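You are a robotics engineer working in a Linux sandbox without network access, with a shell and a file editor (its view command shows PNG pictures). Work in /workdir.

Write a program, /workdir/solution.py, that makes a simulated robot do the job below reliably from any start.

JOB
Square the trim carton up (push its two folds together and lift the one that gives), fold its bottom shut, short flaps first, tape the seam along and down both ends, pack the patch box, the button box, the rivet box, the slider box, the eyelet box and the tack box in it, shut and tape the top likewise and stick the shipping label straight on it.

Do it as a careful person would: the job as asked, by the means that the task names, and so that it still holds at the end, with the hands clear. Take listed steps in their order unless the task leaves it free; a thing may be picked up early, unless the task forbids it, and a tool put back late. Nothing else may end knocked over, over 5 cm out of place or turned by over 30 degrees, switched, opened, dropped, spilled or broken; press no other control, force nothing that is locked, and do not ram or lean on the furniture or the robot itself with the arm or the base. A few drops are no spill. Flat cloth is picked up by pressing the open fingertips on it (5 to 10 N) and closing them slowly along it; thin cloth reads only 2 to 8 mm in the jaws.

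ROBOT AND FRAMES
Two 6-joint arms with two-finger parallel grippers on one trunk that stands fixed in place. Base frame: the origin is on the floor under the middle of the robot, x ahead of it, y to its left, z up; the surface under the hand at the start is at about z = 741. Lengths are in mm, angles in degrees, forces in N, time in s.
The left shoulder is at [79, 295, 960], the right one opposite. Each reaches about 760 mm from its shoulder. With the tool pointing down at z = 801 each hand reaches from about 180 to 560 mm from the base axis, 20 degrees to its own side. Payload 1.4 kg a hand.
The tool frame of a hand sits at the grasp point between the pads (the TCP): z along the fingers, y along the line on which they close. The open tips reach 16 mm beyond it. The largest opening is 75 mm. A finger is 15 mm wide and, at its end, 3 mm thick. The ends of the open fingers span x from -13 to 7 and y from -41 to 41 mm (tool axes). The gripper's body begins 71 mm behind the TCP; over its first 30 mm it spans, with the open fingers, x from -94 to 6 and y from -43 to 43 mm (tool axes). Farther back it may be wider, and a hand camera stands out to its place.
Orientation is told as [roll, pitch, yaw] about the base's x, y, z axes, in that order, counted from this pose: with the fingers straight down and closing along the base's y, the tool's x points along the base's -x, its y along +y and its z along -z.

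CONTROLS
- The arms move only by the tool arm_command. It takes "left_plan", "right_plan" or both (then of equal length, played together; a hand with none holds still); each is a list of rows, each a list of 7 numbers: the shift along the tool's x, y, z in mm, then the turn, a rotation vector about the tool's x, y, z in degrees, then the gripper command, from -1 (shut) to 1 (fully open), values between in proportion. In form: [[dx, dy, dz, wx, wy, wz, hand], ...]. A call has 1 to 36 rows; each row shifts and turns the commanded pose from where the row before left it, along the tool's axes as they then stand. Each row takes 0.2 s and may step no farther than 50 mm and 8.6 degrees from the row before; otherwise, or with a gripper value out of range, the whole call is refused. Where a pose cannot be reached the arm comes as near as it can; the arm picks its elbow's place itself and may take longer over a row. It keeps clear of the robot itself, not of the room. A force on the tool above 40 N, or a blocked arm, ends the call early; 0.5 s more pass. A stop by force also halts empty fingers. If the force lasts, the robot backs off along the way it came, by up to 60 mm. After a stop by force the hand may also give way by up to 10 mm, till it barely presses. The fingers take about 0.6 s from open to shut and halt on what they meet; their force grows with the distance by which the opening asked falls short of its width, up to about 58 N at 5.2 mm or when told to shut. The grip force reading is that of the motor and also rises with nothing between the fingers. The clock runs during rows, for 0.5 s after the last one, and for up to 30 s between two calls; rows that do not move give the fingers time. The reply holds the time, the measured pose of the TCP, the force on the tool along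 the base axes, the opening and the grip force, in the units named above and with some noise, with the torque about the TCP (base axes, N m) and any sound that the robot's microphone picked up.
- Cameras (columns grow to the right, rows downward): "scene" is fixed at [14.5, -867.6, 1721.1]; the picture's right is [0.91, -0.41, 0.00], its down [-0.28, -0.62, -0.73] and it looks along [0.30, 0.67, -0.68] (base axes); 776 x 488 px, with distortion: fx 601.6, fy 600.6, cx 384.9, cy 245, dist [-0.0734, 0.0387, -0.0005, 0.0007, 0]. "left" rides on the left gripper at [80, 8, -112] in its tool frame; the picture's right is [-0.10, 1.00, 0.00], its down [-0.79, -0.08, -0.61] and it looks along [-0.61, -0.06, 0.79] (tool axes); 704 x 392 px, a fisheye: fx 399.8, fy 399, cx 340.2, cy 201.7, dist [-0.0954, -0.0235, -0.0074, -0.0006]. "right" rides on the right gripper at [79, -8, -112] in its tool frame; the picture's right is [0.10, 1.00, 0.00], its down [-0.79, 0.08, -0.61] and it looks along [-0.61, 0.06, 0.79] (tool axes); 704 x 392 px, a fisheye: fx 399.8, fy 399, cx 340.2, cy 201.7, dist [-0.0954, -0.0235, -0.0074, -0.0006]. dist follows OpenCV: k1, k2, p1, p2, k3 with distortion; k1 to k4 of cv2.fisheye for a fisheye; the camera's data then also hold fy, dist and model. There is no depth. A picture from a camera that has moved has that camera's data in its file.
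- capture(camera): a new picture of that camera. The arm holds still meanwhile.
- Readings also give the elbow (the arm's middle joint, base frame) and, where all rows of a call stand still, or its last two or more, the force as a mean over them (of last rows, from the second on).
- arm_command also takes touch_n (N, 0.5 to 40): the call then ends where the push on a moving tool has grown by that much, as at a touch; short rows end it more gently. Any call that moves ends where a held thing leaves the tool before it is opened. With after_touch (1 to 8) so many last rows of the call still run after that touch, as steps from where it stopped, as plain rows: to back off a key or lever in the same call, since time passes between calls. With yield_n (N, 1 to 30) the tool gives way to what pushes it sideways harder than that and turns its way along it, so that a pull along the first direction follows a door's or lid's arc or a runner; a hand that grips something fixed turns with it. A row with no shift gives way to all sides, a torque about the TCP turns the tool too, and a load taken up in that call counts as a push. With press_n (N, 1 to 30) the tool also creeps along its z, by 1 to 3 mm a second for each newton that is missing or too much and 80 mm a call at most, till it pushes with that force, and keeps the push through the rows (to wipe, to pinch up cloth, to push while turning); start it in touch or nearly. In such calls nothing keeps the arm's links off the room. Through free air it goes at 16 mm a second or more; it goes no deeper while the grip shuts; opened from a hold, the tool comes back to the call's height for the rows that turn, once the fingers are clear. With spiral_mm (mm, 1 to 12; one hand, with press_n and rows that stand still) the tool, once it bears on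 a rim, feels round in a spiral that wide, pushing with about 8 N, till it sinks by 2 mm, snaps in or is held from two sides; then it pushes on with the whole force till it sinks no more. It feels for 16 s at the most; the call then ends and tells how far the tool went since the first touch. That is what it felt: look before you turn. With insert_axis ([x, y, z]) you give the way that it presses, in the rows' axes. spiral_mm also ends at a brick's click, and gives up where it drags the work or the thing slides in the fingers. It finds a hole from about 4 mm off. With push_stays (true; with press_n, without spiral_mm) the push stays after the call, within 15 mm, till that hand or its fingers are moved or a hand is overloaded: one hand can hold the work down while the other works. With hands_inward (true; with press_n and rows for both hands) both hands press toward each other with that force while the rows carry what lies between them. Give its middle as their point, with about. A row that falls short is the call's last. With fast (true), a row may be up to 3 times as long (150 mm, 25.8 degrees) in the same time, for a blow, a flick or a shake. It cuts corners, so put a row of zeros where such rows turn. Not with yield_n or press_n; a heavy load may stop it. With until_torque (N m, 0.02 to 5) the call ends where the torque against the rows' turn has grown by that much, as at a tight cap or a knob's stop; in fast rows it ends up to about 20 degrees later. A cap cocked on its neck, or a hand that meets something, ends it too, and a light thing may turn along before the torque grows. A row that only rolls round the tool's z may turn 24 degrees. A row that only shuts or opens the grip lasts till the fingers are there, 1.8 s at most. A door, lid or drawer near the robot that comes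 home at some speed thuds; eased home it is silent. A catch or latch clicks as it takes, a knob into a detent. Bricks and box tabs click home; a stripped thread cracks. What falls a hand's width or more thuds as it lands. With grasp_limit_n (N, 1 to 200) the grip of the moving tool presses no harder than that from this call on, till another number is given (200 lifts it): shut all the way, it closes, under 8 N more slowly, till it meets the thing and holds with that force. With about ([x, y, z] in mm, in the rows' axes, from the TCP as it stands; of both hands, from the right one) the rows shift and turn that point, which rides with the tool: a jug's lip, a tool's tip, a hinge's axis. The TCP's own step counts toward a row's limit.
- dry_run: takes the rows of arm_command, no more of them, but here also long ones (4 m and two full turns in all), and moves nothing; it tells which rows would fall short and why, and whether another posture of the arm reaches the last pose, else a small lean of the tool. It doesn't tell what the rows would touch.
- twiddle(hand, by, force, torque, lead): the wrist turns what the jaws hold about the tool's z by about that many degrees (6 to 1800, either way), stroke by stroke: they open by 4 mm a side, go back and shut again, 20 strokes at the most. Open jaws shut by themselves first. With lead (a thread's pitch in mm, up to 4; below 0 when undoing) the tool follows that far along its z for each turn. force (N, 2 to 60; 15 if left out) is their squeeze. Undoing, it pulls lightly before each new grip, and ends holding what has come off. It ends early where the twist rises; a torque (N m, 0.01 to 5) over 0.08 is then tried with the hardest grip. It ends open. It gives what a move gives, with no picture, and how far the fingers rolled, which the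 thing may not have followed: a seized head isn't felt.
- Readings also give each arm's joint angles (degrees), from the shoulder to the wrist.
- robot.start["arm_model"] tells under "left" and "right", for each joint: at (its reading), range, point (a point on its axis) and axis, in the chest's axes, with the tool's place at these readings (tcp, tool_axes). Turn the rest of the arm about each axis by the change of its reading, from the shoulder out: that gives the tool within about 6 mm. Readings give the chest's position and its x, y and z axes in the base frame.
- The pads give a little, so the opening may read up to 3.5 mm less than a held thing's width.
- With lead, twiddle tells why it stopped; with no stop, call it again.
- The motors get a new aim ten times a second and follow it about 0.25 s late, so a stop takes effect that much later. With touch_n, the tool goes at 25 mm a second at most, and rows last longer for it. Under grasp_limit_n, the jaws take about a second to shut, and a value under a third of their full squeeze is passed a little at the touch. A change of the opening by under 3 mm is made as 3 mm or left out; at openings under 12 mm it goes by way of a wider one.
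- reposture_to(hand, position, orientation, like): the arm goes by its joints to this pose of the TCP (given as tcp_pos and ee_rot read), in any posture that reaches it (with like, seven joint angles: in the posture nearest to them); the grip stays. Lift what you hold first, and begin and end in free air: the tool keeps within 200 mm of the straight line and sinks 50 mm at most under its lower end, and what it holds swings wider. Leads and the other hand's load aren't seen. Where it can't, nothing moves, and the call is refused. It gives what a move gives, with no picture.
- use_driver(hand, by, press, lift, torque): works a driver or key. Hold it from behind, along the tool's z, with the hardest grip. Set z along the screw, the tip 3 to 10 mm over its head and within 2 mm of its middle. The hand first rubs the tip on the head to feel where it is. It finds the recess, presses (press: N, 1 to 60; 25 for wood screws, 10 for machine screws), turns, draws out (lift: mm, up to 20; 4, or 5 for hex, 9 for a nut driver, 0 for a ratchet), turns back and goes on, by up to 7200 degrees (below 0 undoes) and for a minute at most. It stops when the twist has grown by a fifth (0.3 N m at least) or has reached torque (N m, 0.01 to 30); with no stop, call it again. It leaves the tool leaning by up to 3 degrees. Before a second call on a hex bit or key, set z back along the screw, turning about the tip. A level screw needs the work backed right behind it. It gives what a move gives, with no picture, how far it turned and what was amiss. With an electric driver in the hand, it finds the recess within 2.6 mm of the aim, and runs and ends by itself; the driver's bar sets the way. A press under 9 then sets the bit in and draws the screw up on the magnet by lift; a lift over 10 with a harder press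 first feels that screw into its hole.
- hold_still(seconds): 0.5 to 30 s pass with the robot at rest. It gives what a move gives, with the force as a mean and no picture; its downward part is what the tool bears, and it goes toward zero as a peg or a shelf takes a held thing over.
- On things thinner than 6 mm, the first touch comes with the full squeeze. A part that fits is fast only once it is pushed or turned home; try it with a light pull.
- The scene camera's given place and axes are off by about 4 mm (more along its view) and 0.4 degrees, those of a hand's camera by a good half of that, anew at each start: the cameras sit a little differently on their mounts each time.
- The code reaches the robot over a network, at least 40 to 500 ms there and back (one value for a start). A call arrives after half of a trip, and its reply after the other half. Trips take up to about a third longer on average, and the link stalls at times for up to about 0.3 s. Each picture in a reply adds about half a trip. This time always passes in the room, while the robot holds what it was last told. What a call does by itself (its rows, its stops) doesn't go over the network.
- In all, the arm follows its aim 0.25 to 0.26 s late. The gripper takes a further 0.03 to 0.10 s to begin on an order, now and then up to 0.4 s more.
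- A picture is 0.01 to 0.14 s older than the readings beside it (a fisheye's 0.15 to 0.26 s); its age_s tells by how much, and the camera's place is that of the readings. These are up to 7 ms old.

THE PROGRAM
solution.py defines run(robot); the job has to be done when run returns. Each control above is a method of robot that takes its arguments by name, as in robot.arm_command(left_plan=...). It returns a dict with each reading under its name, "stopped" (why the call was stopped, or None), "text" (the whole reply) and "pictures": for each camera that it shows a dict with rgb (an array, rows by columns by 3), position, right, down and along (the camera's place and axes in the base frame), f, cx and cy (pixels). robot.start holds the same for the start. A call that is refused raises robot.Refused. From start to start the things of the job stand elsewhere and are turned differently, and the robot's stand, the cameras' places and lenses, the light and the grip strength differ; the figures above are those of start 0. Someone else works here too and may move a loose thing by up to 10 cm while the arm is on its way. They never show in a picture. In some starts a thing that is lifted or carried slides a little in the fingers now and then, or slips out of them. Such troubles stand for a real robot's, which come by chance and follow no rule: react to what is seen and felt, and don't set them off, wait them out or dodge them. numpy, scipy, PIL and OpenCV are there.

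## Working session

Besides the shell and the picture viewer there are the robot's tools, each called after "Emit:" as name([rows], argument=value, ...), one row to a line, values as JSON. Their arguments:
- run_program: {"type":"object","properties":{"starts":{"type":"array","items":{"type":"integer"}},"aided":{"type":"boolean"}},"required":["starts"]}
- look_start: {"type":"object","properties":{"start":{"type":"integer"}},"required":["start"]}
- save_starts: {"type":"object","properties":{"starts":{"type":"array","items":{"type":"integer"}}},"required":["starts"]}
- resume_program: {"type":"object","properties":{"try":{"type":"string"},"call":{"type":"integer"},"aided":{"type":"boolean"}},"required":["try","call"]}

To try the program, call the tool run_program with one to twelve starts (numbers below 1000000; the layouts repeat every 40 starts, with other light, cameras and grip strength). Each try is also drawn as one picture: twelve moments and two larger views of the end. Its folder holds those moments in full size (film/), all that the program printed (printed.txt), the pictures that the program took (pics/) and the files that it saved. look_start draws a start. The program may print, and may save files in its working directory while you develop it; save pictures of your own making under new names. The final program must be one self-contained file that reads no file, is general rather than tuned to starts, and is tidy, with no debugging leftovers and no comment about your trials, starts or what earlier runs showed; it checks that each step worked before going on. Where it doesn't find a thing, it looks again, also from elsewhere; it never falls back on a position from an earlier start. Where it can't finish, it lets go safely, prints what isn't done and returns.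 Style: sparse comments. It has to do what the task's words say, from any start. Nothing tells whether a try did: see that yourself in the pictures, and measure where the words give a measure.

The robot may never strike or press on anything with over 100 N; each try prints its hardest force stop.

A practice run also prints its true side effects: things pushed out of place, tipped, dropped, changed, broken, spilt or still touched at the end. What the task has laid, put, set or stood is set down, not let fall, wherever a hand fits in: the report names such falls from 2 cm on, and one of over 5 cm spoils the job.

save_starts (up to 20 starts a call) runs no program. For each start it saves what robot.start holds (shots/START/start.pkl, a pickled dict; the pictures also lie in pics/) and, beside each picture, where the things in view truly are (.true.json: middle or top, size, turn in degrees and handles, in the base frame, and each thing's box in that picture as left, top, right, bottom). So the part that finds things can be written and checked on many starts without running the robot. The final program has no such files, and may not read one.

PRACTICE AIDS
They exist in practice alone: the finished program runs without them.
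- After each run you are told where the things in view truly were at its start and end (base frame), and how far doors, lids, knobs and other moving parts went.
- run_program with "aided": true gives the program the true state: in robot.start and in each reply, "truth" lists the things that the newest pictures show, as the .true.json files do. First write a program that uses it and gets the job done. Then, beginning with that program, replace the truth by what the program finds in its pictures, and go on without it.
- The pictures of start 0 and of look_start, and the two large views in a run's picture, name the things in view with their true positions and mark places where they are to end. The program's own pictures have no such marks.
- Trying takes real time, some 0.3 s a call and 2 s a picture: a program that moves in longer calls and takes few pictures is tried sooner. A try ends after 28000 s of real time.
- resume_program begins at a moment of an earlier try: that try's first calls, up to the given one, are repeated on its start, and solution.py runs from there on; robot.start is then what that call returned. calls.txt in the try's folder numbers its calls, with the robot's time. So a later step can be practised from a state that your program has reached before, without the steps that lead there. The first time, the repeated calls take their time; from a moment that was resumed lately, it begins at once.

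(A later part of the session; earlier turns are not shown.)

Emit:
save_starts(starts=[20,21,22,23,24,25,26,27,28,29])

```text
shots/20: start.pkl, pics/000_scene.true.json, pics/000_right.true.json, pics/000_left.true.json
shots/21: start.pkl, pics/000_scene.true.json, pics/000_right.true.json, pics/000_left.true.json
shots/22: start.pkl, pics/000_scene.true.json, pics/000_right.true.json, pics/000_left.true.json
shots/23: start.pkl, pics/000_scene.true.json, pics/000_right.true.json, pics/000_left.true.json
shots/24: start.pkl, pics/000_scene.true.json, pics/000_right.true.json, pics/000_left.true.json
shots/25: start.pkl, pics/000_scene.true.json, pics/000_right.true.json, pics/000_left.true.json
shots/26: start.pkl, pics/000_scene.true.json, pics/000_right.true.json, pics/000_left.true.json
shots/27: start.pkl, pics/000_scene.true.json, pics/000_right.true.json, pics/000_left.true.json
shots/28: start.pkl, pics/000_scene.true.json, pics/000_right.true.json, pics/000_left.true.json
shots/29: start.pkl, pics/000_scene.true.json, pics/000_right.true.json, pics/000_left.true.json
```

```bash
cd /workdir && for s in 20 21 22 23 24 25 26 27 28 29; do echo "-- $s"; grep -E "found table|leaflet|^     (label|gun|carton)" runs/092_start$s/log.txt | head -5 | cut -c1-130; done; cat tmp/lib.py tmp/ed.py tmp/q6.py
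```

```text
-- 20
#30 leaflet 744,49,741 -2
#45 found table 273 612 -667
     carton C 461,-56,747 yaw -15 up 0,-100,0 sh 2 fl 0,0,0,0|0,0,0,0 e -1,0,-1 0.8 sh 0 fl 0,0,0,0
     gun 462,-495,769 13 e 3,5,0 1.7 tilt 0
     label 606,-305,815 -170 e 2,-3,0 0.5 tilt 0
-- 21
#30 leaflet 744,76,741 -1
#30 found table 268 517 -767
     carton C 425,-135,747 yaw 12 up 0,-100,0 sh 2 fl 0,0,0,0|0,0,0,0 e 1,2,-1 0.4 sh 0 fl 0,0,0,0
     gun 546,-590,769 -5
     label 588,-410,815 -174 e -1,-6,0 -1.3 tilt 0
-- 22
#30 leaflet 632,20,741 10
#90 leaflet 632,20,741 10
#150 leaflet 632,20,741 10
#210 leaflet 634,20,741 10
#270 leaflet 634,20,741 10
-- 23
#30 leaflet 734,-56,741 -2
#30 found table 268 512 -767
     carton C 484,-142,747 yaw 18 up 0,-100,0 sh 2 fl 0,0,0,0|0,0,0,0 e -2,0,-1 0.2 sh 0 fl 0,0,0,0
     gun 497,-599,769 -3 e -2,6,0 1.0 tilt 0
     label 540,-404,815 -179 e 0,-2,0 -0.3 tilt 0
-- 24
#30 leaflet 690,-37,741 0
#30 found table 223 462 -822
     carton C 444,-188,747 yaw -0 up 0,-100,0 sh 2 fl 0,0,0,0|0,0,0,0 e 1,0,-1 0.5 sh 0 fl 0,0,0,0
     gun 416,-637,769 -12 e 0,3,0 1.0 tilt 0
     label 488,-451,815 174 e -2,-1,0 -0.6 tilt 0
-- 25
#30 leaflet 692,146,741 2
#30 found table 223 612 -677
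     carton C 443,-8,747 yaw 26 up 0,-100,0 sh 2 fl 0,0,0,0|0,0,0,0 e 1,-1,-1 -0.1 sh 0 fl 0,0,0,0
     gun 422,-510,769 -16 e -2,-1,0 0.3 tilt 0
     label 548,-314,815 -174 e -1,-1,0 -1.0 tilt 0
-- 26
#30 leaflet 636,56,741 1
#30 found table 178 512 -777
     carton C 325,-145,747 yaw -2 up 0,-100,0 sh 2 fl 0,0,0,0|0,0,0,0 e 0,-3,-1 0.2 sh 0 fl 0,0,0,0
     gun 492,-593,769 10 e 0,3,0 1.0 tilt 0
     label 569,-333,815 155 e -1,1,0 -0.6 tilt 0
-- 27
#30 leaflet 698,-72,741 -6
#30 found table 223 467 -827
     carton C 348,-178,747 yaw -7 up 0,-100,0 sh 2 fl 0,0,0,0|0,0,0,0 e 0,1,-1 0.0 sh 0 fl 0,0,0,0
     gun 459,-658,769 3
     label 523,-450,815 177 e -1,0,0 -0.1 tilt 0
-- 28
#30 leaflet 682,-27,741 -1
#30 found table 223 512 -767
     carton C 424,-110,747 yaw 0 up 0,-100,0 sh 2 fl 0,0,0,0|0,0,0,0 e 0,0,-1 0.3 sh 0 fl 0,0,0,0
     gun 405,-568,769 7 e 3,4,0 1.7 tilt 0
     label 501,-412,815 179 e -1,-3,0 -1.1 tilt 0
-- 29
#30 leaflet 664,-178,741 5
#30 found table 218 417 -862
     carton C 448,-223,747 yaw 33 up 0,-100,0 sh 2 fl 0,0,0,0|0,0,0,0 e -1,2,-1 0.1 sh 0 fl 0,0,0,0
     gun 378,-654,769 8 e 2,7,0 2.0 tilt 0
     label 634,-546,815 -145 e 2,-12,0 -4.4 tilt 0
import glob,pickle,json,os,sys
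src = "".join(open(f).read() for f in sorted(glob.glob("/workdir/src/*.py")))
exec(src)
np.set_printoptions(suppress=True, linewidth=200, precision=1)
def note(*a,**k): pass
def scene_cam(run, img=None):
    d=glob.glob('/workdir/runs/%s'%run)[0]; j=json.load(open(d+'/pics/000_scene.json'))
    j=j.get('camera',j); j['rgb']=cv2.imread(img or d+'/pics/000_scene.png')[...,::-1].copy(); return Cam(j)
def edges_of(b):
    c,R,h=b; P=[c+R@(h*V(i,j,0)) for i,j in ((1,1),(1,-1),(-1,-1),(-1,1))]; return list(zip(P,P[1:]+P[:1]))
def draw(cam,img,segs,col=(0,255,255),sc=1):
    for a,b in segs:
        uv=(cam.project(np.linspace(a,b,12))+0.5)*sc-0.5; cv2.polylines(img,[np.round(uv*8).astype(np.int32)],False,col,1,cv2.LINE_AA,3)
    return img
def load(f):
    kind, vs, args = pickle.load(open(f,'rb')); out=[]
    for v in vs:
        c=object.__new__(Cam); c.__dict__.update(v); c.rgb=cv2.imdecode(v['rgb'],1); out.append(c)
    def un(x):
        if isinstance(x,tuple) and len(x)==2 and isinstance(x[0],str) and x[0]=='Carton':
            c=object.__new__(Carton); c.__dict__.update(x[1]); return c
        return x
    return kind,out,[un(x) for x in args]
def save(f,ims,cols=None,gamma=1):
    if not isinstance(ims,list): ims=[ims]
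    cols=cols or len(ims)
    ims=[np.dstack([i]*3) if i.ndim==2 else i for i in ims]
    h=max(i.shape[0] for i in ims); w=max(i.shape[1] for i in ims)
    ims=[np.pad(i,((0,h-i.shape[0]+2),(0,w-i.shape[1]+2),(0,0))) for i in ims]
    while len(ims)%cols: ims.append(ims[0]*0)
    m=np.vstack([np.hstack(ims[k:k+cols]) for k in range(0,len(ims),cols)])[:,:,::-1]
    cv2.imwrite(f,(255*(np.clip(m,0,255)/255.)**gamma).astype(np.uint8))
def I(v): return ",".join("%d" % round(x) for x in np.ravel(v))
def surveys():
    d={}
    for f in sorted(glob.glob('/workdir/runs/*/see_*survey.pkl')): d[int(f.split('/')[-2].split('start')[1])]=f
    return dict(sorted(d.items()))
def seen(views): return {n:t for v in views for n,t in v.truth.items()}
_d=open('/workdir/devlib.py').read()
exec(_d[_d.index('def true_carton'):_d.index('LAYOUT = ')])
def cartons(pat='*'):
    return sorted(glob.glob('/workdir/runs/%s/see_*_carton.pkl'%pat))
def name(f): return f.split('/')[-2].replace('_start',':')+':'+f.split('see_')[1][:3]
def path(n,kind):
    a,b,c=n.split(':'); return '/workdir/runs/%s_start%s/see_%s_%s.pkl'%(a,b,c,kind)
WB=pickle.load(open('/workdir/tmp/wb.pkl','rb')) if os.path.exists('/workdir/tmp/wb.pkl') else {}
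_load=load
def load(f):
    k,vs,a=_load(f); st=int(f.split('/')[-2].split('start')[1])
    for v in vs:
        if not hasattr(v,'gain'): v.gain=WOOD/WB.get(st,WB[0])[getattr(v,'side','left')]
        if not hasattr(v,'robot'): v.robot=np.zeros((0,4))
    return k,vs,a
def sub(f,a,b):
    f='/workdir/'+f; s=open(f).read(); assert s.count(a)==1,(f,a,s.count(a)); open(f,'w').write(s.replace(a,b))
def between(f,a,z,b):
    """replace from the start of a up to (not including) z"""
    f='/workdir/'+f; s=open(f).read(); assert s.count(a)==1,(f,a,s.count(a)); i=s.index(a); j=s.index(z,i+1) if z else len(s); open(f,'w').write(s[:i]+b+s[j:])
from st import *
rows=[(-140,35,-3),(-175,25,-3),(-175,-43,-3),(-136,-49,-3,5),(-136,-12,-2,5,1),(-110,12,4,1,-7),(-48,12,7,1,-10),(30,12,15,1,-7),(92,12,33,1,-6),(124,10,47,0,-2),(136,-4,51),(136,-22,52),(134,-24,52,-5,-1),(134,-35,51,-6,-2),(134,-46,47,-6,-2),(170,-36,34),(170,0,25),(160,120,15)]
for run,n in (('092_start20',260),('092_start20',658),('092_start23',280)):
  job=jobat(run,n); a=job.arms; print(run,n)
  for x,y,yaw in ((410,-52,52),(422,-52,52),(434,-52,52),(422,-52,49),(422,-52,56),(410,-52,49),(422,-66,52),(422,-38,52),(410,-52,58)):
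    C=job.carton.rested((x,y),upright(yaw)); plan=Taping(a,C,job.gun_held); mj=(99,);mc=(99,); ml=99
    for r in rows:
        try: q=a.solve('right',*plan.gun(*r)[:2])
        except Failed: q=None
        if q is None: mj=min(mj,(-9,r)); continue
        m=np.minimum(q-a.kin['right'].lim[:,0],a.kin['right'].lim[:,1]-q); mj=min(mj,(int(m.min()),r,int(m.argmin()))); mc=min(mc,nearest(a,'right',q,['fixed'],1)[0])
    for p in (plan.astride(50,72,85),plan.astride(50,48,0,0,17),plan.beside(16),plan.beside(0,60)):
        ml=min(ml,a.kin['left'].margin(a.solve('left',*p[:2])))
    print(' ',x,y,yaw,mj,mc,'left %d'%ml)
```

```bash
cd /workdir/tmp && export OMP_NUM_THREADS=1 && ls ../runs/092_start22 | head -30 && cat > c5.py <<'E'
from lib import *
k,vs,a=load('../runs/092_start22/see_030_survey.pkl')
T=Table(vs); print(vars(T)); tr=seen(vs)
for n,t in tr.items():
    if 'carton' not in n: print(n,I(t['centre']),t.get('yaw'))
k,vs2,a=load(sorted(glob.glob('../runs/092_start22/see_*search.pkl'))[0]); print(len(vs2),a)
p=V(*tr['button box']['centre'])
near=showing(vs2,p)
ims=[]
for v in near[:6]:
    im=(v.rgb*v.gain).clip(0,255).astype(np.uint8).copy(); uv=v.project(p); cv2.circle(im,tuple(map(int,uv)),50,(255,255,0),1); ims.append(im); print(v.n,I(v.p),I(uv))
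save('m.png',ims,2)
sp=blobs(vs2,'blue',TABLE+16,55,T,9,30); print([I(s) for s in sp])
for s in sp[:4]:
    nr=showing(vs2,s)[:6]
    if nr:
        sh=box_about('button box',False,nr,s).settled(nr,(1,.5))[1]; print(I(s),len(nr),I(sh.centre),heading(sh.R[:,0]),sh.support(nr))
E
python3 c5.py; for s in 20 21 22 23 24 25 26 27 28 29; do python3 -c "
import json
T={t['name']:t for c in ('scene','left','right') for t in json.load(open('/workdir/shots/$s/pics/000_%s.true.json'%c))['things']}
print($s,[ (n,[round(x) for x in t['centre'][:2]]) for n,t in T.items() if 'carton' not in n and 'box' not in n])"; done
```

```text
calls.txt
film
film.png
log.txt
pics
printed.txt
see_030_survey.pkl
see_045_search.pkl
see_060_search.pkl
see_090_survey.pkl
see_105_search.pkl
see_120_search.pkl
see_150_survey.pkl
see_165_search.pkl
see_180_search.pkl
see_210_survey.pkl
see_225_search.pkl
see_240_search.pkl
see_270_survey.pkl
see_285_search.pkl
see_300_search.pkl
see_330_survey.pkl
see_345_search.pkl
see_360_search.pkl
see_390_survey.pkl
see_405_search.pkl
see_420_search.pkl
solution.py
state.txt
{'near': np.float64(173.0), 'left': np.float64(612.0), 'right': np.float64(-672.0)}
patch box 509,376,758 -151.0
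button box 219,426,757 -101.0
rivet box 273,282,755 -153.0
slider box 375,470,755 63.0
eyelet box 475,259,754 -130.0
tack box 391,335,754 -129.0
shipping label 442,-306,815 -90.0
label feeder 503,-306,777 -90.0
red tape gun 490,-481,769 14.0
27 ['button box']
35 468,313,1097 544,141
26 395,174,1119 21,182
41 333,526,1254 123,232
9 269,-144,974 668,210
30 206,-249,1133 539,159
15 478,-309,913 536,171
['205,435,757']
205,435,757 6 215,428,758 80.30373543102158 (np.float64(0.2495678846272985), np.float64(-0.11698565711434747), np.float64(3.657608695652174))
20 [('shipping label', [609, -307])]
21 [('shipping label', [588, -416]), ('red tape gun', [579, -584]), ('label feeder', [649, -409])]
22 [('shipping label', [442, -306])]
23 [('shipping label', [540, -406])]
24 [('shipping label', [486, -451])]
25 [('shipping label', [547, -315])]
26 [('shipping label', [568, -332])]
27 [('shipping label', [522, -450])]
28 [('shipping label', [500, -415])]
29 [('shipping label', [643, -555])]
```

View /workdir/tmp/m.png

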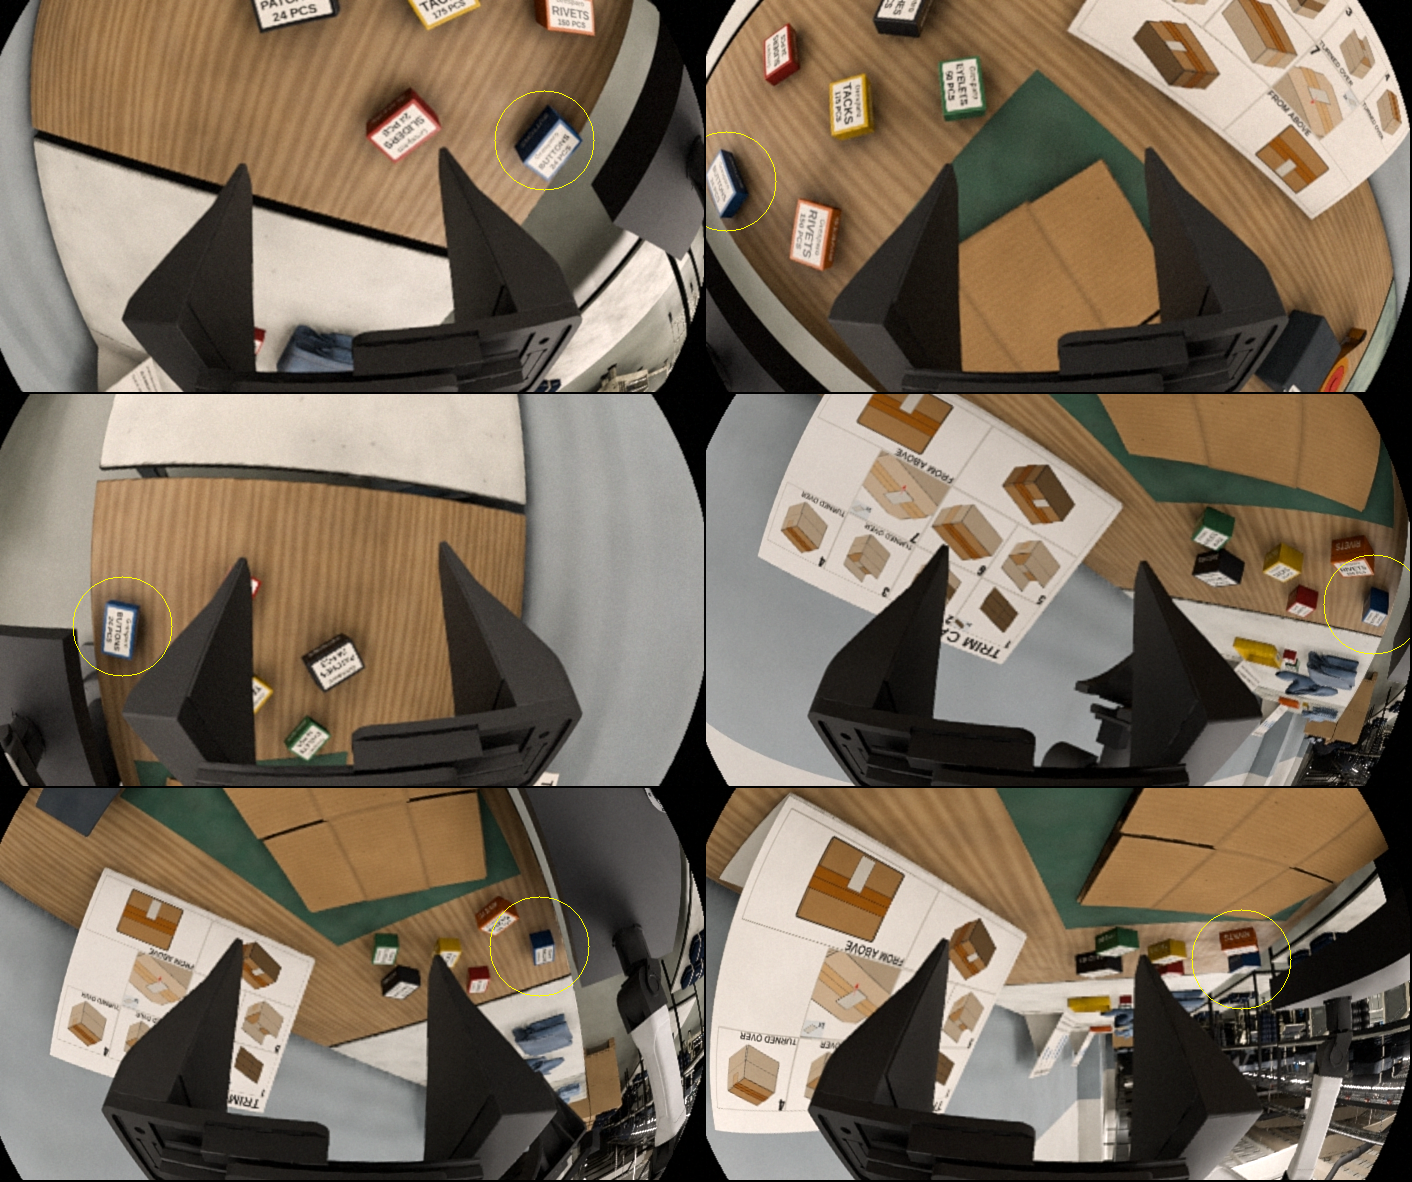

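```bash
cd /workdir/tmp && export OMP_NUM_THREADS=1 && cat > c6.py <<'E'
from lib import *
S=surveys(); out=[]
for st,f in list(S.items())[int(sys.argv[1])::2]:
    k,vs,a=load(f); T=Table(vs); tr=seen(vs)
    leaf=find_leaflet(vs); lab=find_label(vs,T); gun=find_gun(vs,T)
    others=([leaf] if leaf else [])+(feeder_blocks(lab) if lab else [])+([(c,R,h+25) for c,R,h in gun_blocks(*gun)] if gun else [])
    for n in BOXES:
        sp=[s for s in blobs(vs,BOX_PAINT[n],TABLE+16,55,T,9,30) if distance([s],others)>18][:4]
        for s in sp:
            nr=showing(vs,s,others)[:6]
            if nr:
                sh=box_about(n,False,nr,s).settled(nr,(1,.5))[1]; e=norm(sh.centre[:2]-tr[n]['centre'][:2]) if n in tr else -1
                out.append((st,n,e,*sh.support(nr)))
pickle.dump(out,open('c6_%s.pkl'%sys.argv[1],'wb'))
E
(python3 c6.py 0 & python3 c6.py 1; wait); python3 - <<'E'
import pickle,numpy as np
o=pickle.load(open('c6_0.pkl','rb'))+pickle.load(open('c6_1.pkl','rb'))
t=[r for r in o if 0<=r[2]<15]; f=[r for r in o if r[2]>=15]
fmt=lambda r:"%d %s e%.0f ed %.2f pa %.2f sh %.1f"%r
print(len(t),len(f))
print("true lowest paint"); [print(' ',fmt(r)) for r in sorted(t,key=lambda r:r[4])[:8]]
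print("true lowest edge"); [print(' ',fmt(r)) for r in sorted(t,key=lambda r:r[3])[:6]]
print("false highest"); [print(' ',fmt(r)) for r in sorted(f,key=lambda r:-r[3]-.4*r[4])[:14]]
E
```

```text
186 101
true lowest paint
  22 button box e4 ed 0.26 pa -0.11 sh 2.5
  20 button box e2 ed 0.27 pa 0.01 sh 2.3
  19 button box e1 ed 0.22 pa 0.07 sh 2.5
  3 button box e2 ed 0.26 pa 0.07 sh 3.5
  3 patch box e9 ed 0.16 pa 0.07 sh 3.4
  57 button box e5 ed 0.24 pa 0.08 sh 3.6
  17 button box e4 ed 0.25 pa 0.09 sh 3.6
  11 tack box e1 ed 0.24 pa 0.10 sh 1.9
true lowest edge
  13 button box e6 ed 0.09 pa 0.14 sh 3.6
  18 tack box e5 ed 0.09 pa 0.40 sh 3.7
  9 tack box e6 ed 0.10 pa 0.34 sh 3.6
  7 rivet box e5 ed 0.12 pa 0.29 sh 3.5
  6 tack box e5 ed 0.13 pa 0.21 sh 3.7
  3 tack box e5 ed 0.14 pa 0.21 sh 2.9
false highest
  17 patch box e901 ed 0.09 pa 0.62 sh 0.6
  8 patch box e472 ed 0.09 pa 0.37 sh 0.5
  22 patch box e299 ed 0.24 pa -0.02 sh 2.3
  11 patch box e457 ed 0.05 pa 0.36 sh 1.0
  8 patch box e309 ed 0.18 pa 0.02 sh 2.4
  18 patch box e340 ed 0.18 pa -0.00 sh 2.5
  15 patch box e233 ed 0.12 pa 0.13 sh 2.3
  1 patch box e534 ed 0.01 pa 0.40 sh 0.8
  8 patch box e472 ed 0.08 pa 0.20 sh 0.6
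  19 patch box e423 ed 0.01 pa 0.36 sh 0.8
  28 patch box e299 ed 0.17 pa -0.19 sh 1.8
  9 patch box e388 ed 0.08 pa 0.02 sh 2.4
  18 patch box e493 ed 0.07 pa 0.03 sh 0.9
  19 patch box e145 ed 0.08 pa -0.05 sh 2.7
```

```bash
cd /workdir/tmp && export OMP_NUM_THREADS=1 && cat > c7.py <<'E'
from lib import *
S=surveys(); D={n:[] for n in ('button box','patch box')}
for st in (22,20,19,3,8,18,13,25):
    k,vs,a=load(S[st]); tr=seen(vs); line=str(st)
    for n in D:
        t=tr[n]; b=box_at((0,0,BOXES[n]/2),t['centre'][:2],t['yaw']); X=[]
        for v in showing(vs,b[0])[:6]:
            im=blur(v.rgb*np.float32(v.gain),0.7)
            for c,R,h in faces(b)[:4]:
                o=unit(c-b[0])
                if o@unit(v.p-c)>0.35 and evidence(v,1,((c-v.p)@v.R)[None,None],LAYER['any'])>0.5:
                    P=np.array([[c+R@(h*V(i,j,0)) for i in (-.4,0,.4) for j in (-.4,0,.4)]]); X+=list(v.sample(P,im)[0])
        X=np.array(X); h,s,v=hsv(X[None]); line+=' | %s rgb %s h %s s %s v %s'%(n[:3],I(np.median(X,0)),I(np.percentile(h,(25,50,75))),I(100*np.percentile(s,(25,50,75))),I(100*np.percentile(v,(25,50,75))))
    print(line)
E
python3 c7.py
```

```text
22 | but rgb 10,23,39 h 209,213,216 s 17,77,84 v 13,15,17 | pat rgb 21,18,16 h 24,29,32 s 17,24,57 v 7,8,11
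20 | but rgb 18,39,48 h 194,204,205 s 24,71,74 v 16,20,25 | pat rgb 36,33,29 h 30,32,37 s 19,30,39 v 11,14,16
19 | but rgb 26,43,60 h 207,207,208 s 18,60,66 v 15,24,26 | pat rgb 24,18,12 h 24,28,31 s 35,44,52 v 5,10,14
3 | but rgb 26,46,61 h 208,209,217 s 16,65,66 v 20,24,28 | pat rgb 29,25,19 h 28,30,31 s 25,28,50 v 11,11,12
8 | but rgb 12,24,41 h 210,211,212 s 47,68,82 v 14,16,19 | pat rgb 26,19,14 h 26,29,31 s 20,25,50 v 6,10,13
18 | but rgb 9,24,40 h 210,211,214 s 53,76,79 v 13,16,19 | pat rgb 20,18,15 h 28,31,35 s 21,26,36 v 7,8,9
13 | but rgb 22,56,79 h 204,207,209 s 53,61,75 v 26,31,34 | pat rgb 27,23,18 h 28,30,34 s 24,29,53 v 10,11,16
25 | but rgb 13,34,59 h 211,212,213 s 65,79,82 v 19,23,25 | pat rgb 30,26,24 h 21,27,32 s 16,24,32 v 10,12,15
```

```bash
cd /workdir/tmp && export OMP_NUM_THREADS=1 && cat > c8.py <<'E'
from lib import *
S=surveys(); n='button box'; ims=[]
for st in (22,20):
    k,vs,a=load(S[st]); tr=seen(vs); t=tr[n]
    nr=showing(vs,V(*t['centre']))[:6]
    sh=box_about(n,False,nr,V(*t['centre'])).settled(nr,(1,.5))[1]
    for v in nr:
        P,L,W=sh.probes(v); e=evidence(v,1,((P-v.p)@v.R)[None],L)[0]
        print(st,v.n,int(norm(v.p-sh.centre)),[(nm,'%.1f'%W[L==l].sum(),'%.2f'%(e[L==l]@W[L==l]/W[L==l].sum())) for nm,l in LAYER.items() if (L==l).any()],'edge %.1f %.2f'%(W[L<BINS].sum(),e[L<BINS]@W[L<BINS]/W[L<BINS].sum()))
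        uv=v.project(sh.centre); im=cv2.getRectSubPix((v.rgb*v.gain).clip(0,255).astype(np.uint8),(80,80),tuple(map(float,uv))); im=cv2.resize(im,None,fx=3,fy=3)
        for p,l,x in zip(P,L,e):
            if l==LAYER['blue']: cv2.circle(im,tuple(map(int,(v.project(p)-uv+40)*3)),1,(0,255,0) if x>0 else (255,0,0),-1)
        ims.append(im)
save('m.png',ims,6,0.7)
E
python3 c8.py
```

```text
22 386 476 [('white', '3.1', '1.00'), ('blue', '8.3', '-0.49')] edge 21.1 0.22
22 369 620 [('white', '1.0', '0.96'), ('blue', '4.5', '-0.31')] edge 13.0 0.24
22 390 776 [('white', '1.2', '1.00'), ('blue', '4.1', '-0.31')] edge 12.6 0.39
22 381 931 [('white', '0.5', '0.54'), ('blue', '2.3', '-0.50')] edge 8.2 0.09
20 8 326 [('white', '6.9', '1.00'), ('blue', '14.1', '-0.51')] edge 32.7 0.25
20 26 387 [('white', '6.1', '0.93'), ('blue', '9.7', '-0.40')] edge 26.0 0.19
20 9 484 [('white', '2.0', '1.00'), ('blue', '8.7', '-0.27')] edge 18.8 0.36
20 21 752 [('white', '0.8', '0.97'), ('blue', '4.1', '-0.38')] edge 11.4 0.28
```

View /workdir/tmp/m.png

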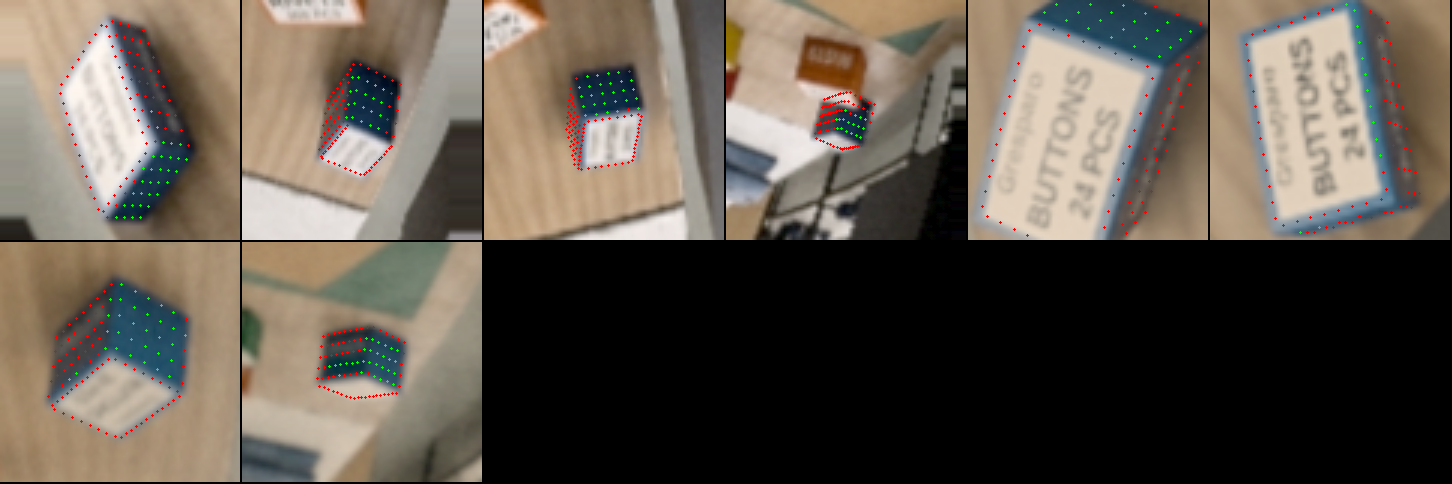

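```bash
cd /workdir/tmp && export OMP_NUM_THREADS=1 && python3 - <<'E'
from ed import *
sub('src/d_see.py','"blue": ((192, 240), (0.42, 2), (0.08, 2))','"blue": ((186, 240), (0.3, 2), (0.05, 2))')
sub('src/d_see.py','shape.fill(sheet, BOX_PAINT[name], 0.5)','shape.fill(sheet, BOX_PAINT[name], 0.3 if k in (2, 3) else 0.6)')
sub('src/d_see.py','''"""R's last column points out of the label."""''','''"""R's last column points out of the label; the long sides bear print."""''')
E
(python3 c6.py 0 & python3 c6.py 1; wait); cat > c6r.py <<'E'
import pickle,numpy as np
o=pickle.load(open('c6_0.pkl','rb'))+pickle.load(open('c6_1.pkl','rb'))
t=[r for r in o if 0<=r[2]<15]; f=[r for r in o if r[2]>=15]
fmt=lambda r:"%d %s e%.0f ed %.2f pa %.2f sh %.1f"%r
print(len(t),len(f))
print("true lowest paint"); [print(' ',fmt(r)) for r in sorted(t,key=lambda r:r[4])[:8]]
print("true lowest edge"); [print(' ',fmt(r)) for r in sorted(t,key=lambda r:r[3])[:6]]
print("false highest"); [print(' ',fmt(r)) for r in sorted(f,key=lambda r:-r[3]-.4*r[4])[:10]]
sc=lambda r:(r[3]+.3*r[4])*min(r[5]+.3,1)
print("closest"); 
for d,r,g in sorted((sc(r)-sc(g),r,g) for r in t for g in f if g[:2]==r[:2])[:5]: print('  %.2f'%d,fmt(r),'|',fmt(g))
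E
python3 c6r.py
```

```text
186 101
true lowest paint
  11 tack box e1 ed 0.24 pa 0.09 sh 1.9
  13 rivet box e6 ed 0.21 pa 0.09 sh 3.6
  11 rivet box e1 ed 0.28 pa 0.11 sh 2.8
  27 rivet box e10 ed 0.24 pa 0.12 sh 3.7
  20 tack box e5 ed 0.16 pa 0.12 sh 3.3
  22 button box e5 ed 0.26 pa 0.12 sh 2.5
  13 eyelet box e10 ed 0.23 pa 0.13 sh 3.9
  19 tack box e1 ed 0.16 pa 0.13 sh 3.7
true lowest edge
  13 button box e7 ed 0.09 pa 0.27 sh 3.6
  18 tack box e5 ed 0.09 pa 0.40 sh 3.7
  9 tack box e6 ed 0.10 pa 0.35 sh 3.6
  7 rivet box e5 ed 0.12 pa 0.30 sh 3.5
  6 tack box e5 ed 0.13 pa 0.17 sh 3.7
  3 tack box e5 ed 0.14 pa 0.21 sh 2.9
false highest
  17 patch box e910 ed 0.23 pa 0.43 sh 0.5
  11 patch box e458 ed 0.05 pa 0.41 sh 1.0
  22 patch box e299 ed 0.24 pa -0.05 sh 2.3
  8 patch box e421 ed 0.08 pa 0.30 sh 0.7
  8 patch box e475 ed 0.07 pa 0.31 sh 0.5
  8 patch box e309 ed 0.18 pa -0.01 sh 2.4
  18 patch box e341 ed 0.18 pa -0.03 sh 2.5
  1 patch box e534 ed 0.01 pa 0.38 sh 0.8
  15 patch box e232 ed 0.11 pa 0.11 sh 2.3
  19 patch box e422 ed 0.00 pa 0.39 sh 0.8
closest
  0.09 18 patch box e7 ed 0.17 pa 0.29 sh 3.3 | 18 patch box e341 ed 0.18 pa -0.03 sh 2.5
  0.10 17 patch box e1 ed 0.30 pa 0.34 sh 3.3 | 17 patch box e910 ed 0.23 pa 0.43 sh 0.5
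  0.19 11 patch box e3 ed 0.29 pa 0.26 sh 3.5 | 11 patch box e458 ed 0.05 pa 0.41 sh 1.0
  0.20 8 patch box e1 ed 0.26 pa 0.36 sh 3.6 | 8 patch box e309 ed 0.18 pa -0.01 sh 2.4
  0.21 8 patch box e1 ed 0.26 pa 0.36 sh 3.6 | 8 patch box e421 ed 0.08 pa 0.30 sh 0.7
```

```bash
cd /workdir/tmp && export OMP_NUM_THREADS=1 && python3 - <<'E'
from ed import *
sub('src/d_see.py','''(edges + 0.3 * paint) * min(share + 0.3, 1)''','''(edges + 0.3 * paint) * min(share / 2 + 0.3, 1)''')
sub('src/d_see.py','''if fits and sure(*best(fits), 0.08, 0.04, 0.3) else None''','''if fits and (sure(*best(fits), 0.08, 0, 0.3) or sure(*best(fits), 0.04, 0.25, 1.5)) else None''')
E
cd ..; grep -E "watch|TROUBLE|^==" runs/092_start20/log.txt | cut -c1-175 | head -32; cat tmp/v9.py; for d in runs/09[02]_start*; do grep "watch C" $d/log.txt | sed 's/.* sup //' | awk '{split($NF,a,","); print a[1]}' | sort -n | head -3 | tr '\n' ' '; echo $d; done
```

```text
== 0 look the table over: call 45, t=88 (real 175)
#73 watch C 354,-80,747 yaw 1 up 0,-100,0 sh 2 fl 0,0,0,0|0,0,0,0 e 0,-3,-2 0.4 sh 0 fl 0,0,0,0 sup 41,0,66
== 1 make room for the carton: call 73, t=144 (real 62)
#94 watch C 361,-37,809 yaw -1 up 0,-100,0 sh 49 fl 0,0,0,0|0,0,0,0 e 0,-2,1 0.2 sh 1 fl 0,0,0,0 sup 33,0,56
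#109 watch C 359,17,830 yaw -1 up 0,-100,0 sh 87 fl 0,0,0,0|0,0,0,0 e 2,1,0 0.0 sh -0 fl 0,0,0,0 sup 22,0,63
== 2 square the carton up: call 109, t=220 (real 101)
#117 watch C 433,-15,830 yaw 1 up 0,-100,0 sh 84 fl 0,0,0,0|0,0,0,0 e 1,1,0 -0.2 sh -0 fl 0,0,0,0 sup 24,0,82
#128 watch NONE sup 16,0,92 17,0,208 6,0,213
#128 TROUBLE the carton is not to be seen stand_on_its_top:1642>bring:1636>carry:1623>watch:1449
#134 watch NONE sup 12,0,91 16,0,207 5,0,212
#134 TROUBLE the carton is not to be seen recover:1481>watch:1449
#140 watch NONE sup 14,0,92 14,0,206 5,-1,213
#140 TROUBLE the carton is not to be seen recover:1481>watch:1449
#146 watch C 375,-8,878 yaw -0 up 0,0,100 sh 91 fl 0,0,0,0|0,0,0,0 e 1,2,1 0.8 sh -0 fl 0,0,0,0 sup 15,0,205 16,0,205
== 3 stand it bottom up: call 146, t=350 (real 213)
== 4 get the tape gun ready: call 161, t=389 (real 33)
#196 watch C 373,-6,878 yaw -2 up 0,0,100 sh 90 fl 0,99,0,99|0,0,0,0 e 1,0,1 -0.1 sh 1 fl 0,0,0,1 sup 22,0,219
== 5 fold the short bottom flaps: call 196, t=438 (real 64)
#207 watch C 412,-50,878 yaw 52 up 0,0,100 sh 89 fl 0,99,1,99|0,0,0,0 e 2,0,0 0.3 sh 1 fl 0,0,1,1 sup 29,0,75
#235 watch C 407,-58,878 yaw 52 up 0,0,100 sh 88 fl 50,99,54,99|0,0,0,0 e 0,-1,0 -0.2 sh 0 fl -1,0,0,1 sup 23,0,153
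== 6 fold the long bottom flaps: call 235, t=505 (real 81)
#268 TROUBLE an arm was stopped tape:1871>run_tape:1832>roll:1347>go:405>play:385
#282 watch C 413,-60,878 yaw 53 up 0,0,100 sh 88 fl 90,99,90,99|0,0,0,0 e 1,-1,0 0.1 sh 0 fl 0,0,0,1 sup 24,0,165
#354 watch C 416,-56,878 yaw 58 up 0,0,100 sh 87 fl 90,99,90,99|0,0,0,0 e 2,-1,0 0.3 sh -1 fl 0,0,0,1 sup 27,0,76
== 7 tape the bottom: call 360, t=772 (real 381)
#368 watch C 424,-22,878 yaw 38 up 0,0,100 sh 88 fl 90,99,90,99|0,0,0,0 e 2,1,0 0.0 sh 0 fl 0,0,0,2 sup 26,0,67
#376 watch C 435,-1,878 yaw 1 up 0,0,100 sh 89 fl 90,99,90,99|0,0,0,0 e 1,-1,0 0.0 sh 1 fl 0,0,0,2 sup 27,0,90
#384 watch C 412,-1,830 yaw -1 up 0,100,0 sh 88 fl 90,99,90,99|0,0,0,0 e 1,1,1 0.3 sh 0 fl 0,0,0,3 sup 23,0,64
#392 watch C 375,14,794 yaw -1 up 0,0,-100 sh 87 fl 90,99,90,99|0,0,0,0 e 0,-1,1 0.0 sh -1 fl 0,0,0,0 sup 22,0,91
== 8 turn the carton over: call 392, t=854 (real 89)
#403 watch C 388,32,794 yaw -15 up 0,0,100 sh 93 fl 0,0,0,0|90,99,90,99 e 1,0,1 0.2 sh 1 fl -1,0,0,0 sup 25,0,85
== 9 pack the patch box: call 439, t=933 (real 86)
from lib import *
ims=[]
for n in sys.argv[1:]:
    n,kind,*sel=n.split('/'); k,vs,a=load(path(n,kind)); ims+= [vs[int(i)].rgb for i in sel[0].split(',')] if sel else [v.rgb for v in vs[-2:]]
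save('m.png',[i[:330,30:680] for i in ims],2,0.8)
21 22 23 runs/090_start10
26 27 28 runs/090_start12
21 22 23 runs/090_start13
20 21 22 runs/090_start14
22 23 23 runs/090_start18
21 22 23 runs/090_start2
26 26 27 runs/090_start4
23 23 24 runs/090_start57
40 41 41 runs/090_start8
23 23 25 runs/090_start9
16 22 22 runs/092_start20
21 21 21 runs/092_start21
runs/092_start22
22 23 23 runs/092_start23
28 28 28 runs/092_start24
26 26 28 runs/092_start25
24 27 27 runs/092_start26
21 24 24 runs/092_start27
23 24 24 runs/092_start28
25 26 27 runs/092_start29
```

```bash
cd /workdir && python3 - <<'E'
import sys; sys.path.insert(0,'tmp')
from ed import *
sub('src/d_see.py','''    return carton_of(shape) if sure(shape, views, 0.14 if wide else 0.19, -0.3) else None
''','''    edges, paint, share = shape.support(views)
    note("   support %s" % I(V(edges, paint, share) * 100))
    return (edges - 0.02 * wide) * (paint > -0.3 and share > 0.15), carton_of(shape)
''')
sub('src/d_see.py','''"""The carton near a guess, or with wide, far from it and tipped over too; or None. The loose flaps may stand at any angle."""''','''"""The evidence for the carton near a guess (with wide, far from it and tipped over too), and that carton; loose flaps may stand anyhow."""''')
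between('src/f_job.py','''        views = []
        for k, joints in enumerate(WATCH):''','''        self.expect(carton)
        return carton''','''        views, fit = [], (0, None)
        for k, joints in enumerate(WATCH, 1):
            if fit[0] < 0.19:
                self.arms.travel(grip=OPEN, still=2, left=joints, right=joints)
                views += [self.arms.picture(s) for s in SIDES]
                fit = fit_carton(views, self.carton, self.loose) if k >= looks else fit
        if fit[0] < 0.19:
            fit = max(fit, fit_carton(views, self.carton, self.loose, wide=True), key=lambda fit: fit[0])
        evident, carton = fit
        note("watch", keep=("carton", views, self.carton, self.loose), found=carton)
        if evident < 0.1:
            raise Failed("the carton is not to be seen")
''')
E
grep -H "slipped out" runs/*/log.txt | sed 's/:[0-9]*>/>/g; s/runs.//; s/.log.txt//; s/TROUBLE a held thing slipped out of the fingers//' | cut -c1-140; ls runs | tail -3; grep -A3 -E "^#3[01][0-9]|STOP #3[01]" runs/092_start26/log.txt | cut -c1-200 | head -30
```

```text
059_start12:#79 lost: a held thing slipped out of the fingers
059_start18:FAILED #171 Lost('a held thing slipped out of the fingers') ready_gun>put_gun>travel>play:384
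068_start12:#463 lost: a held thing slipped out of the fingers
068_start12:#475 lost: a held thing slipped out of the fingers
076_start14:FAILED #196 Lost('a held thing slipped out of the fingers') fold_short_flaps>fold>go>play:385
076_start18:FAILED #148 Lost('a held thing slipped out of the fingers') ready_gun>put_gun>travel>play:385
076_start3:FAILED #172 Lost('a held thing slipped out of the fingers') fold_short_flaps>fold>go>play:385
081_start14:#70 lost: a held thing slipped out of the fingers
081_start2:#42 lost: a held thing slipped out of the fingers
081_start2:#424 lost: a held thing slipped out of the fingers
081_start5:#40 lost: a held thing slipped out of the fingers
081_start5:#384 lost: a held thing slipped out of the fingers
081_start9:#100 lost: a held thing slipped out of the fingers
081_start9:#486 lost: a held thing slipped out of the fingers
081_start9:#642 lost: a held thing slipped out of the fingers
082_start11:#53  make_room>clear_work_area>shift_one>pick>go>play:388
083_start11:#388  pack>pick>go>play:388
088_start11:#577  tape>run_tape>travel>play:388
088_start11:#603  tape>take_gun>go>play:388
088_start2:#397  pack>pick>go>play:388
090_start12:#141  make_room>clear_work_area>shift_one>pick>go>play:391
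090_start18:#382  pack>pick>go>play:391
090_start18:#573  tape>run_tape>travel>play:391
090_start2:#148  ready_gun>move_gun>take_gun>go>play:391
090_start9:#41  make_room>clear_work_area>shift_one>pick>go>play:391
090_start9:#72  make_room>clear_work_area>shift_one>travel>play:391
092_start26:#310  tape>put_gun>travel>play:383
092_start29:#201  make_room>clear_work_area>shift_one>pick>go>play:383
092_start29:#692  tape>put_gun>travel>play:383
092_start27
092_start28
092_start29
#300 roll (134, -35, 51, -6, -2) at 139,7,-34 F -7,-2,-3 w 21.8 lean 51
#301 roll (134, -46, 47, -6, -2) at 139,4,-52 F -7,-2,-3 w 21.8 lean 48
#302 roll (134, -46, 42, -4, -1) at 137,-1,-51 F -4,-1,-2 w 21.8 lean 43
  KEY #303 heard snap
#303 roll (134, -46, 38, -4, -1) at 139,1,-51 F -5,-1,-2 w 21.8 lean 39
#304 roll (134, -46, 34) at 141,-5,-51 F 0,0,0 w 21.8 lean 34
#305 roll (155, -46, 34) at 158,-5,-44 F 0,1,0 w 21.8 lean 33
#306 roll (170, -36, 34) at 173,-2,-33 F 0,1,0 w 21.8 lean 33
  STOP #310 stopped in row 35 (right hand): the held thing left the tool; the commanded pose is now the measured one
  KEY #310 heard thud
#310 TROUBLE a held thing slipped out of the fingers tape:1873>put_gun:1774>travel:490>play:383
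#316 watch C 402,-54,878 yaw 55 up 0,0,100 sh 87 fl 90,106,90,107|0,0,0,0 e 1,-1,0 -0.3 sh -1 fl 0,5,0,9 sup 34,0,171
#331 search tape gun
#346 search tape gun sup 7,-31,114
#346 TROUBLE the tape gun is not to be seen recover:1483>look_for_gun:1735>look_for:1430 sup 7,-31,114
```

```bash
cd /workdir/tmp && ls ../runs/092_start26 | grep search | head -3; ls ../runs/092_start29 | grep search | head; cat > v11.py <<'E'
from lib import *
ims=[]
for f in (sorted(glob.glob('../runs/092_start26/see_*search.pkl'))[0],sorted(glob.glob('../runs/092_start29/see_*search.pkl'))[-2]):
    k,vs,a=load(f); t=seen(vs)['red tape gun']; print(t)
    for v in showing(vs,V(*t['centre']))[:2]: ims.append(v.rgb)
save('m.png',ims,2,0.8)
E
python3 v11.py
```

```text
see_331_search.pkl
see_346_search.pkl
see_367_search.pkl
see_117_search.pkl
see_221_search.pkl
see_713_search.pkl
see_728_search.pkl
see_749_search.pkl
see_764_search.pkl
see_785_search.pkl
see_800_search.pkl
see_821_search.pkl
see_836_search.pkl
{'name': 'red tape gun', 'centre': [306.0, -642.0, 767.0], 'size': [307.0, 125.0, 58.0], 'yaw': 101.0, 'tilt': 176, 'foot_top_z': [726.0, 809.0], 'handles': [[306.0, -736.0, 760.0]]}
{'name': 'red tape gun', 'centre': [593.0, -475.0, 786.0], 'size': [307.0, 125.0, 58.0], 'yaw': 59.0, 'tilt': 90, 'foot_top_z': [706.0, 865.0], 'handles': [[546.0, -553.0, 758.0]]}
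```

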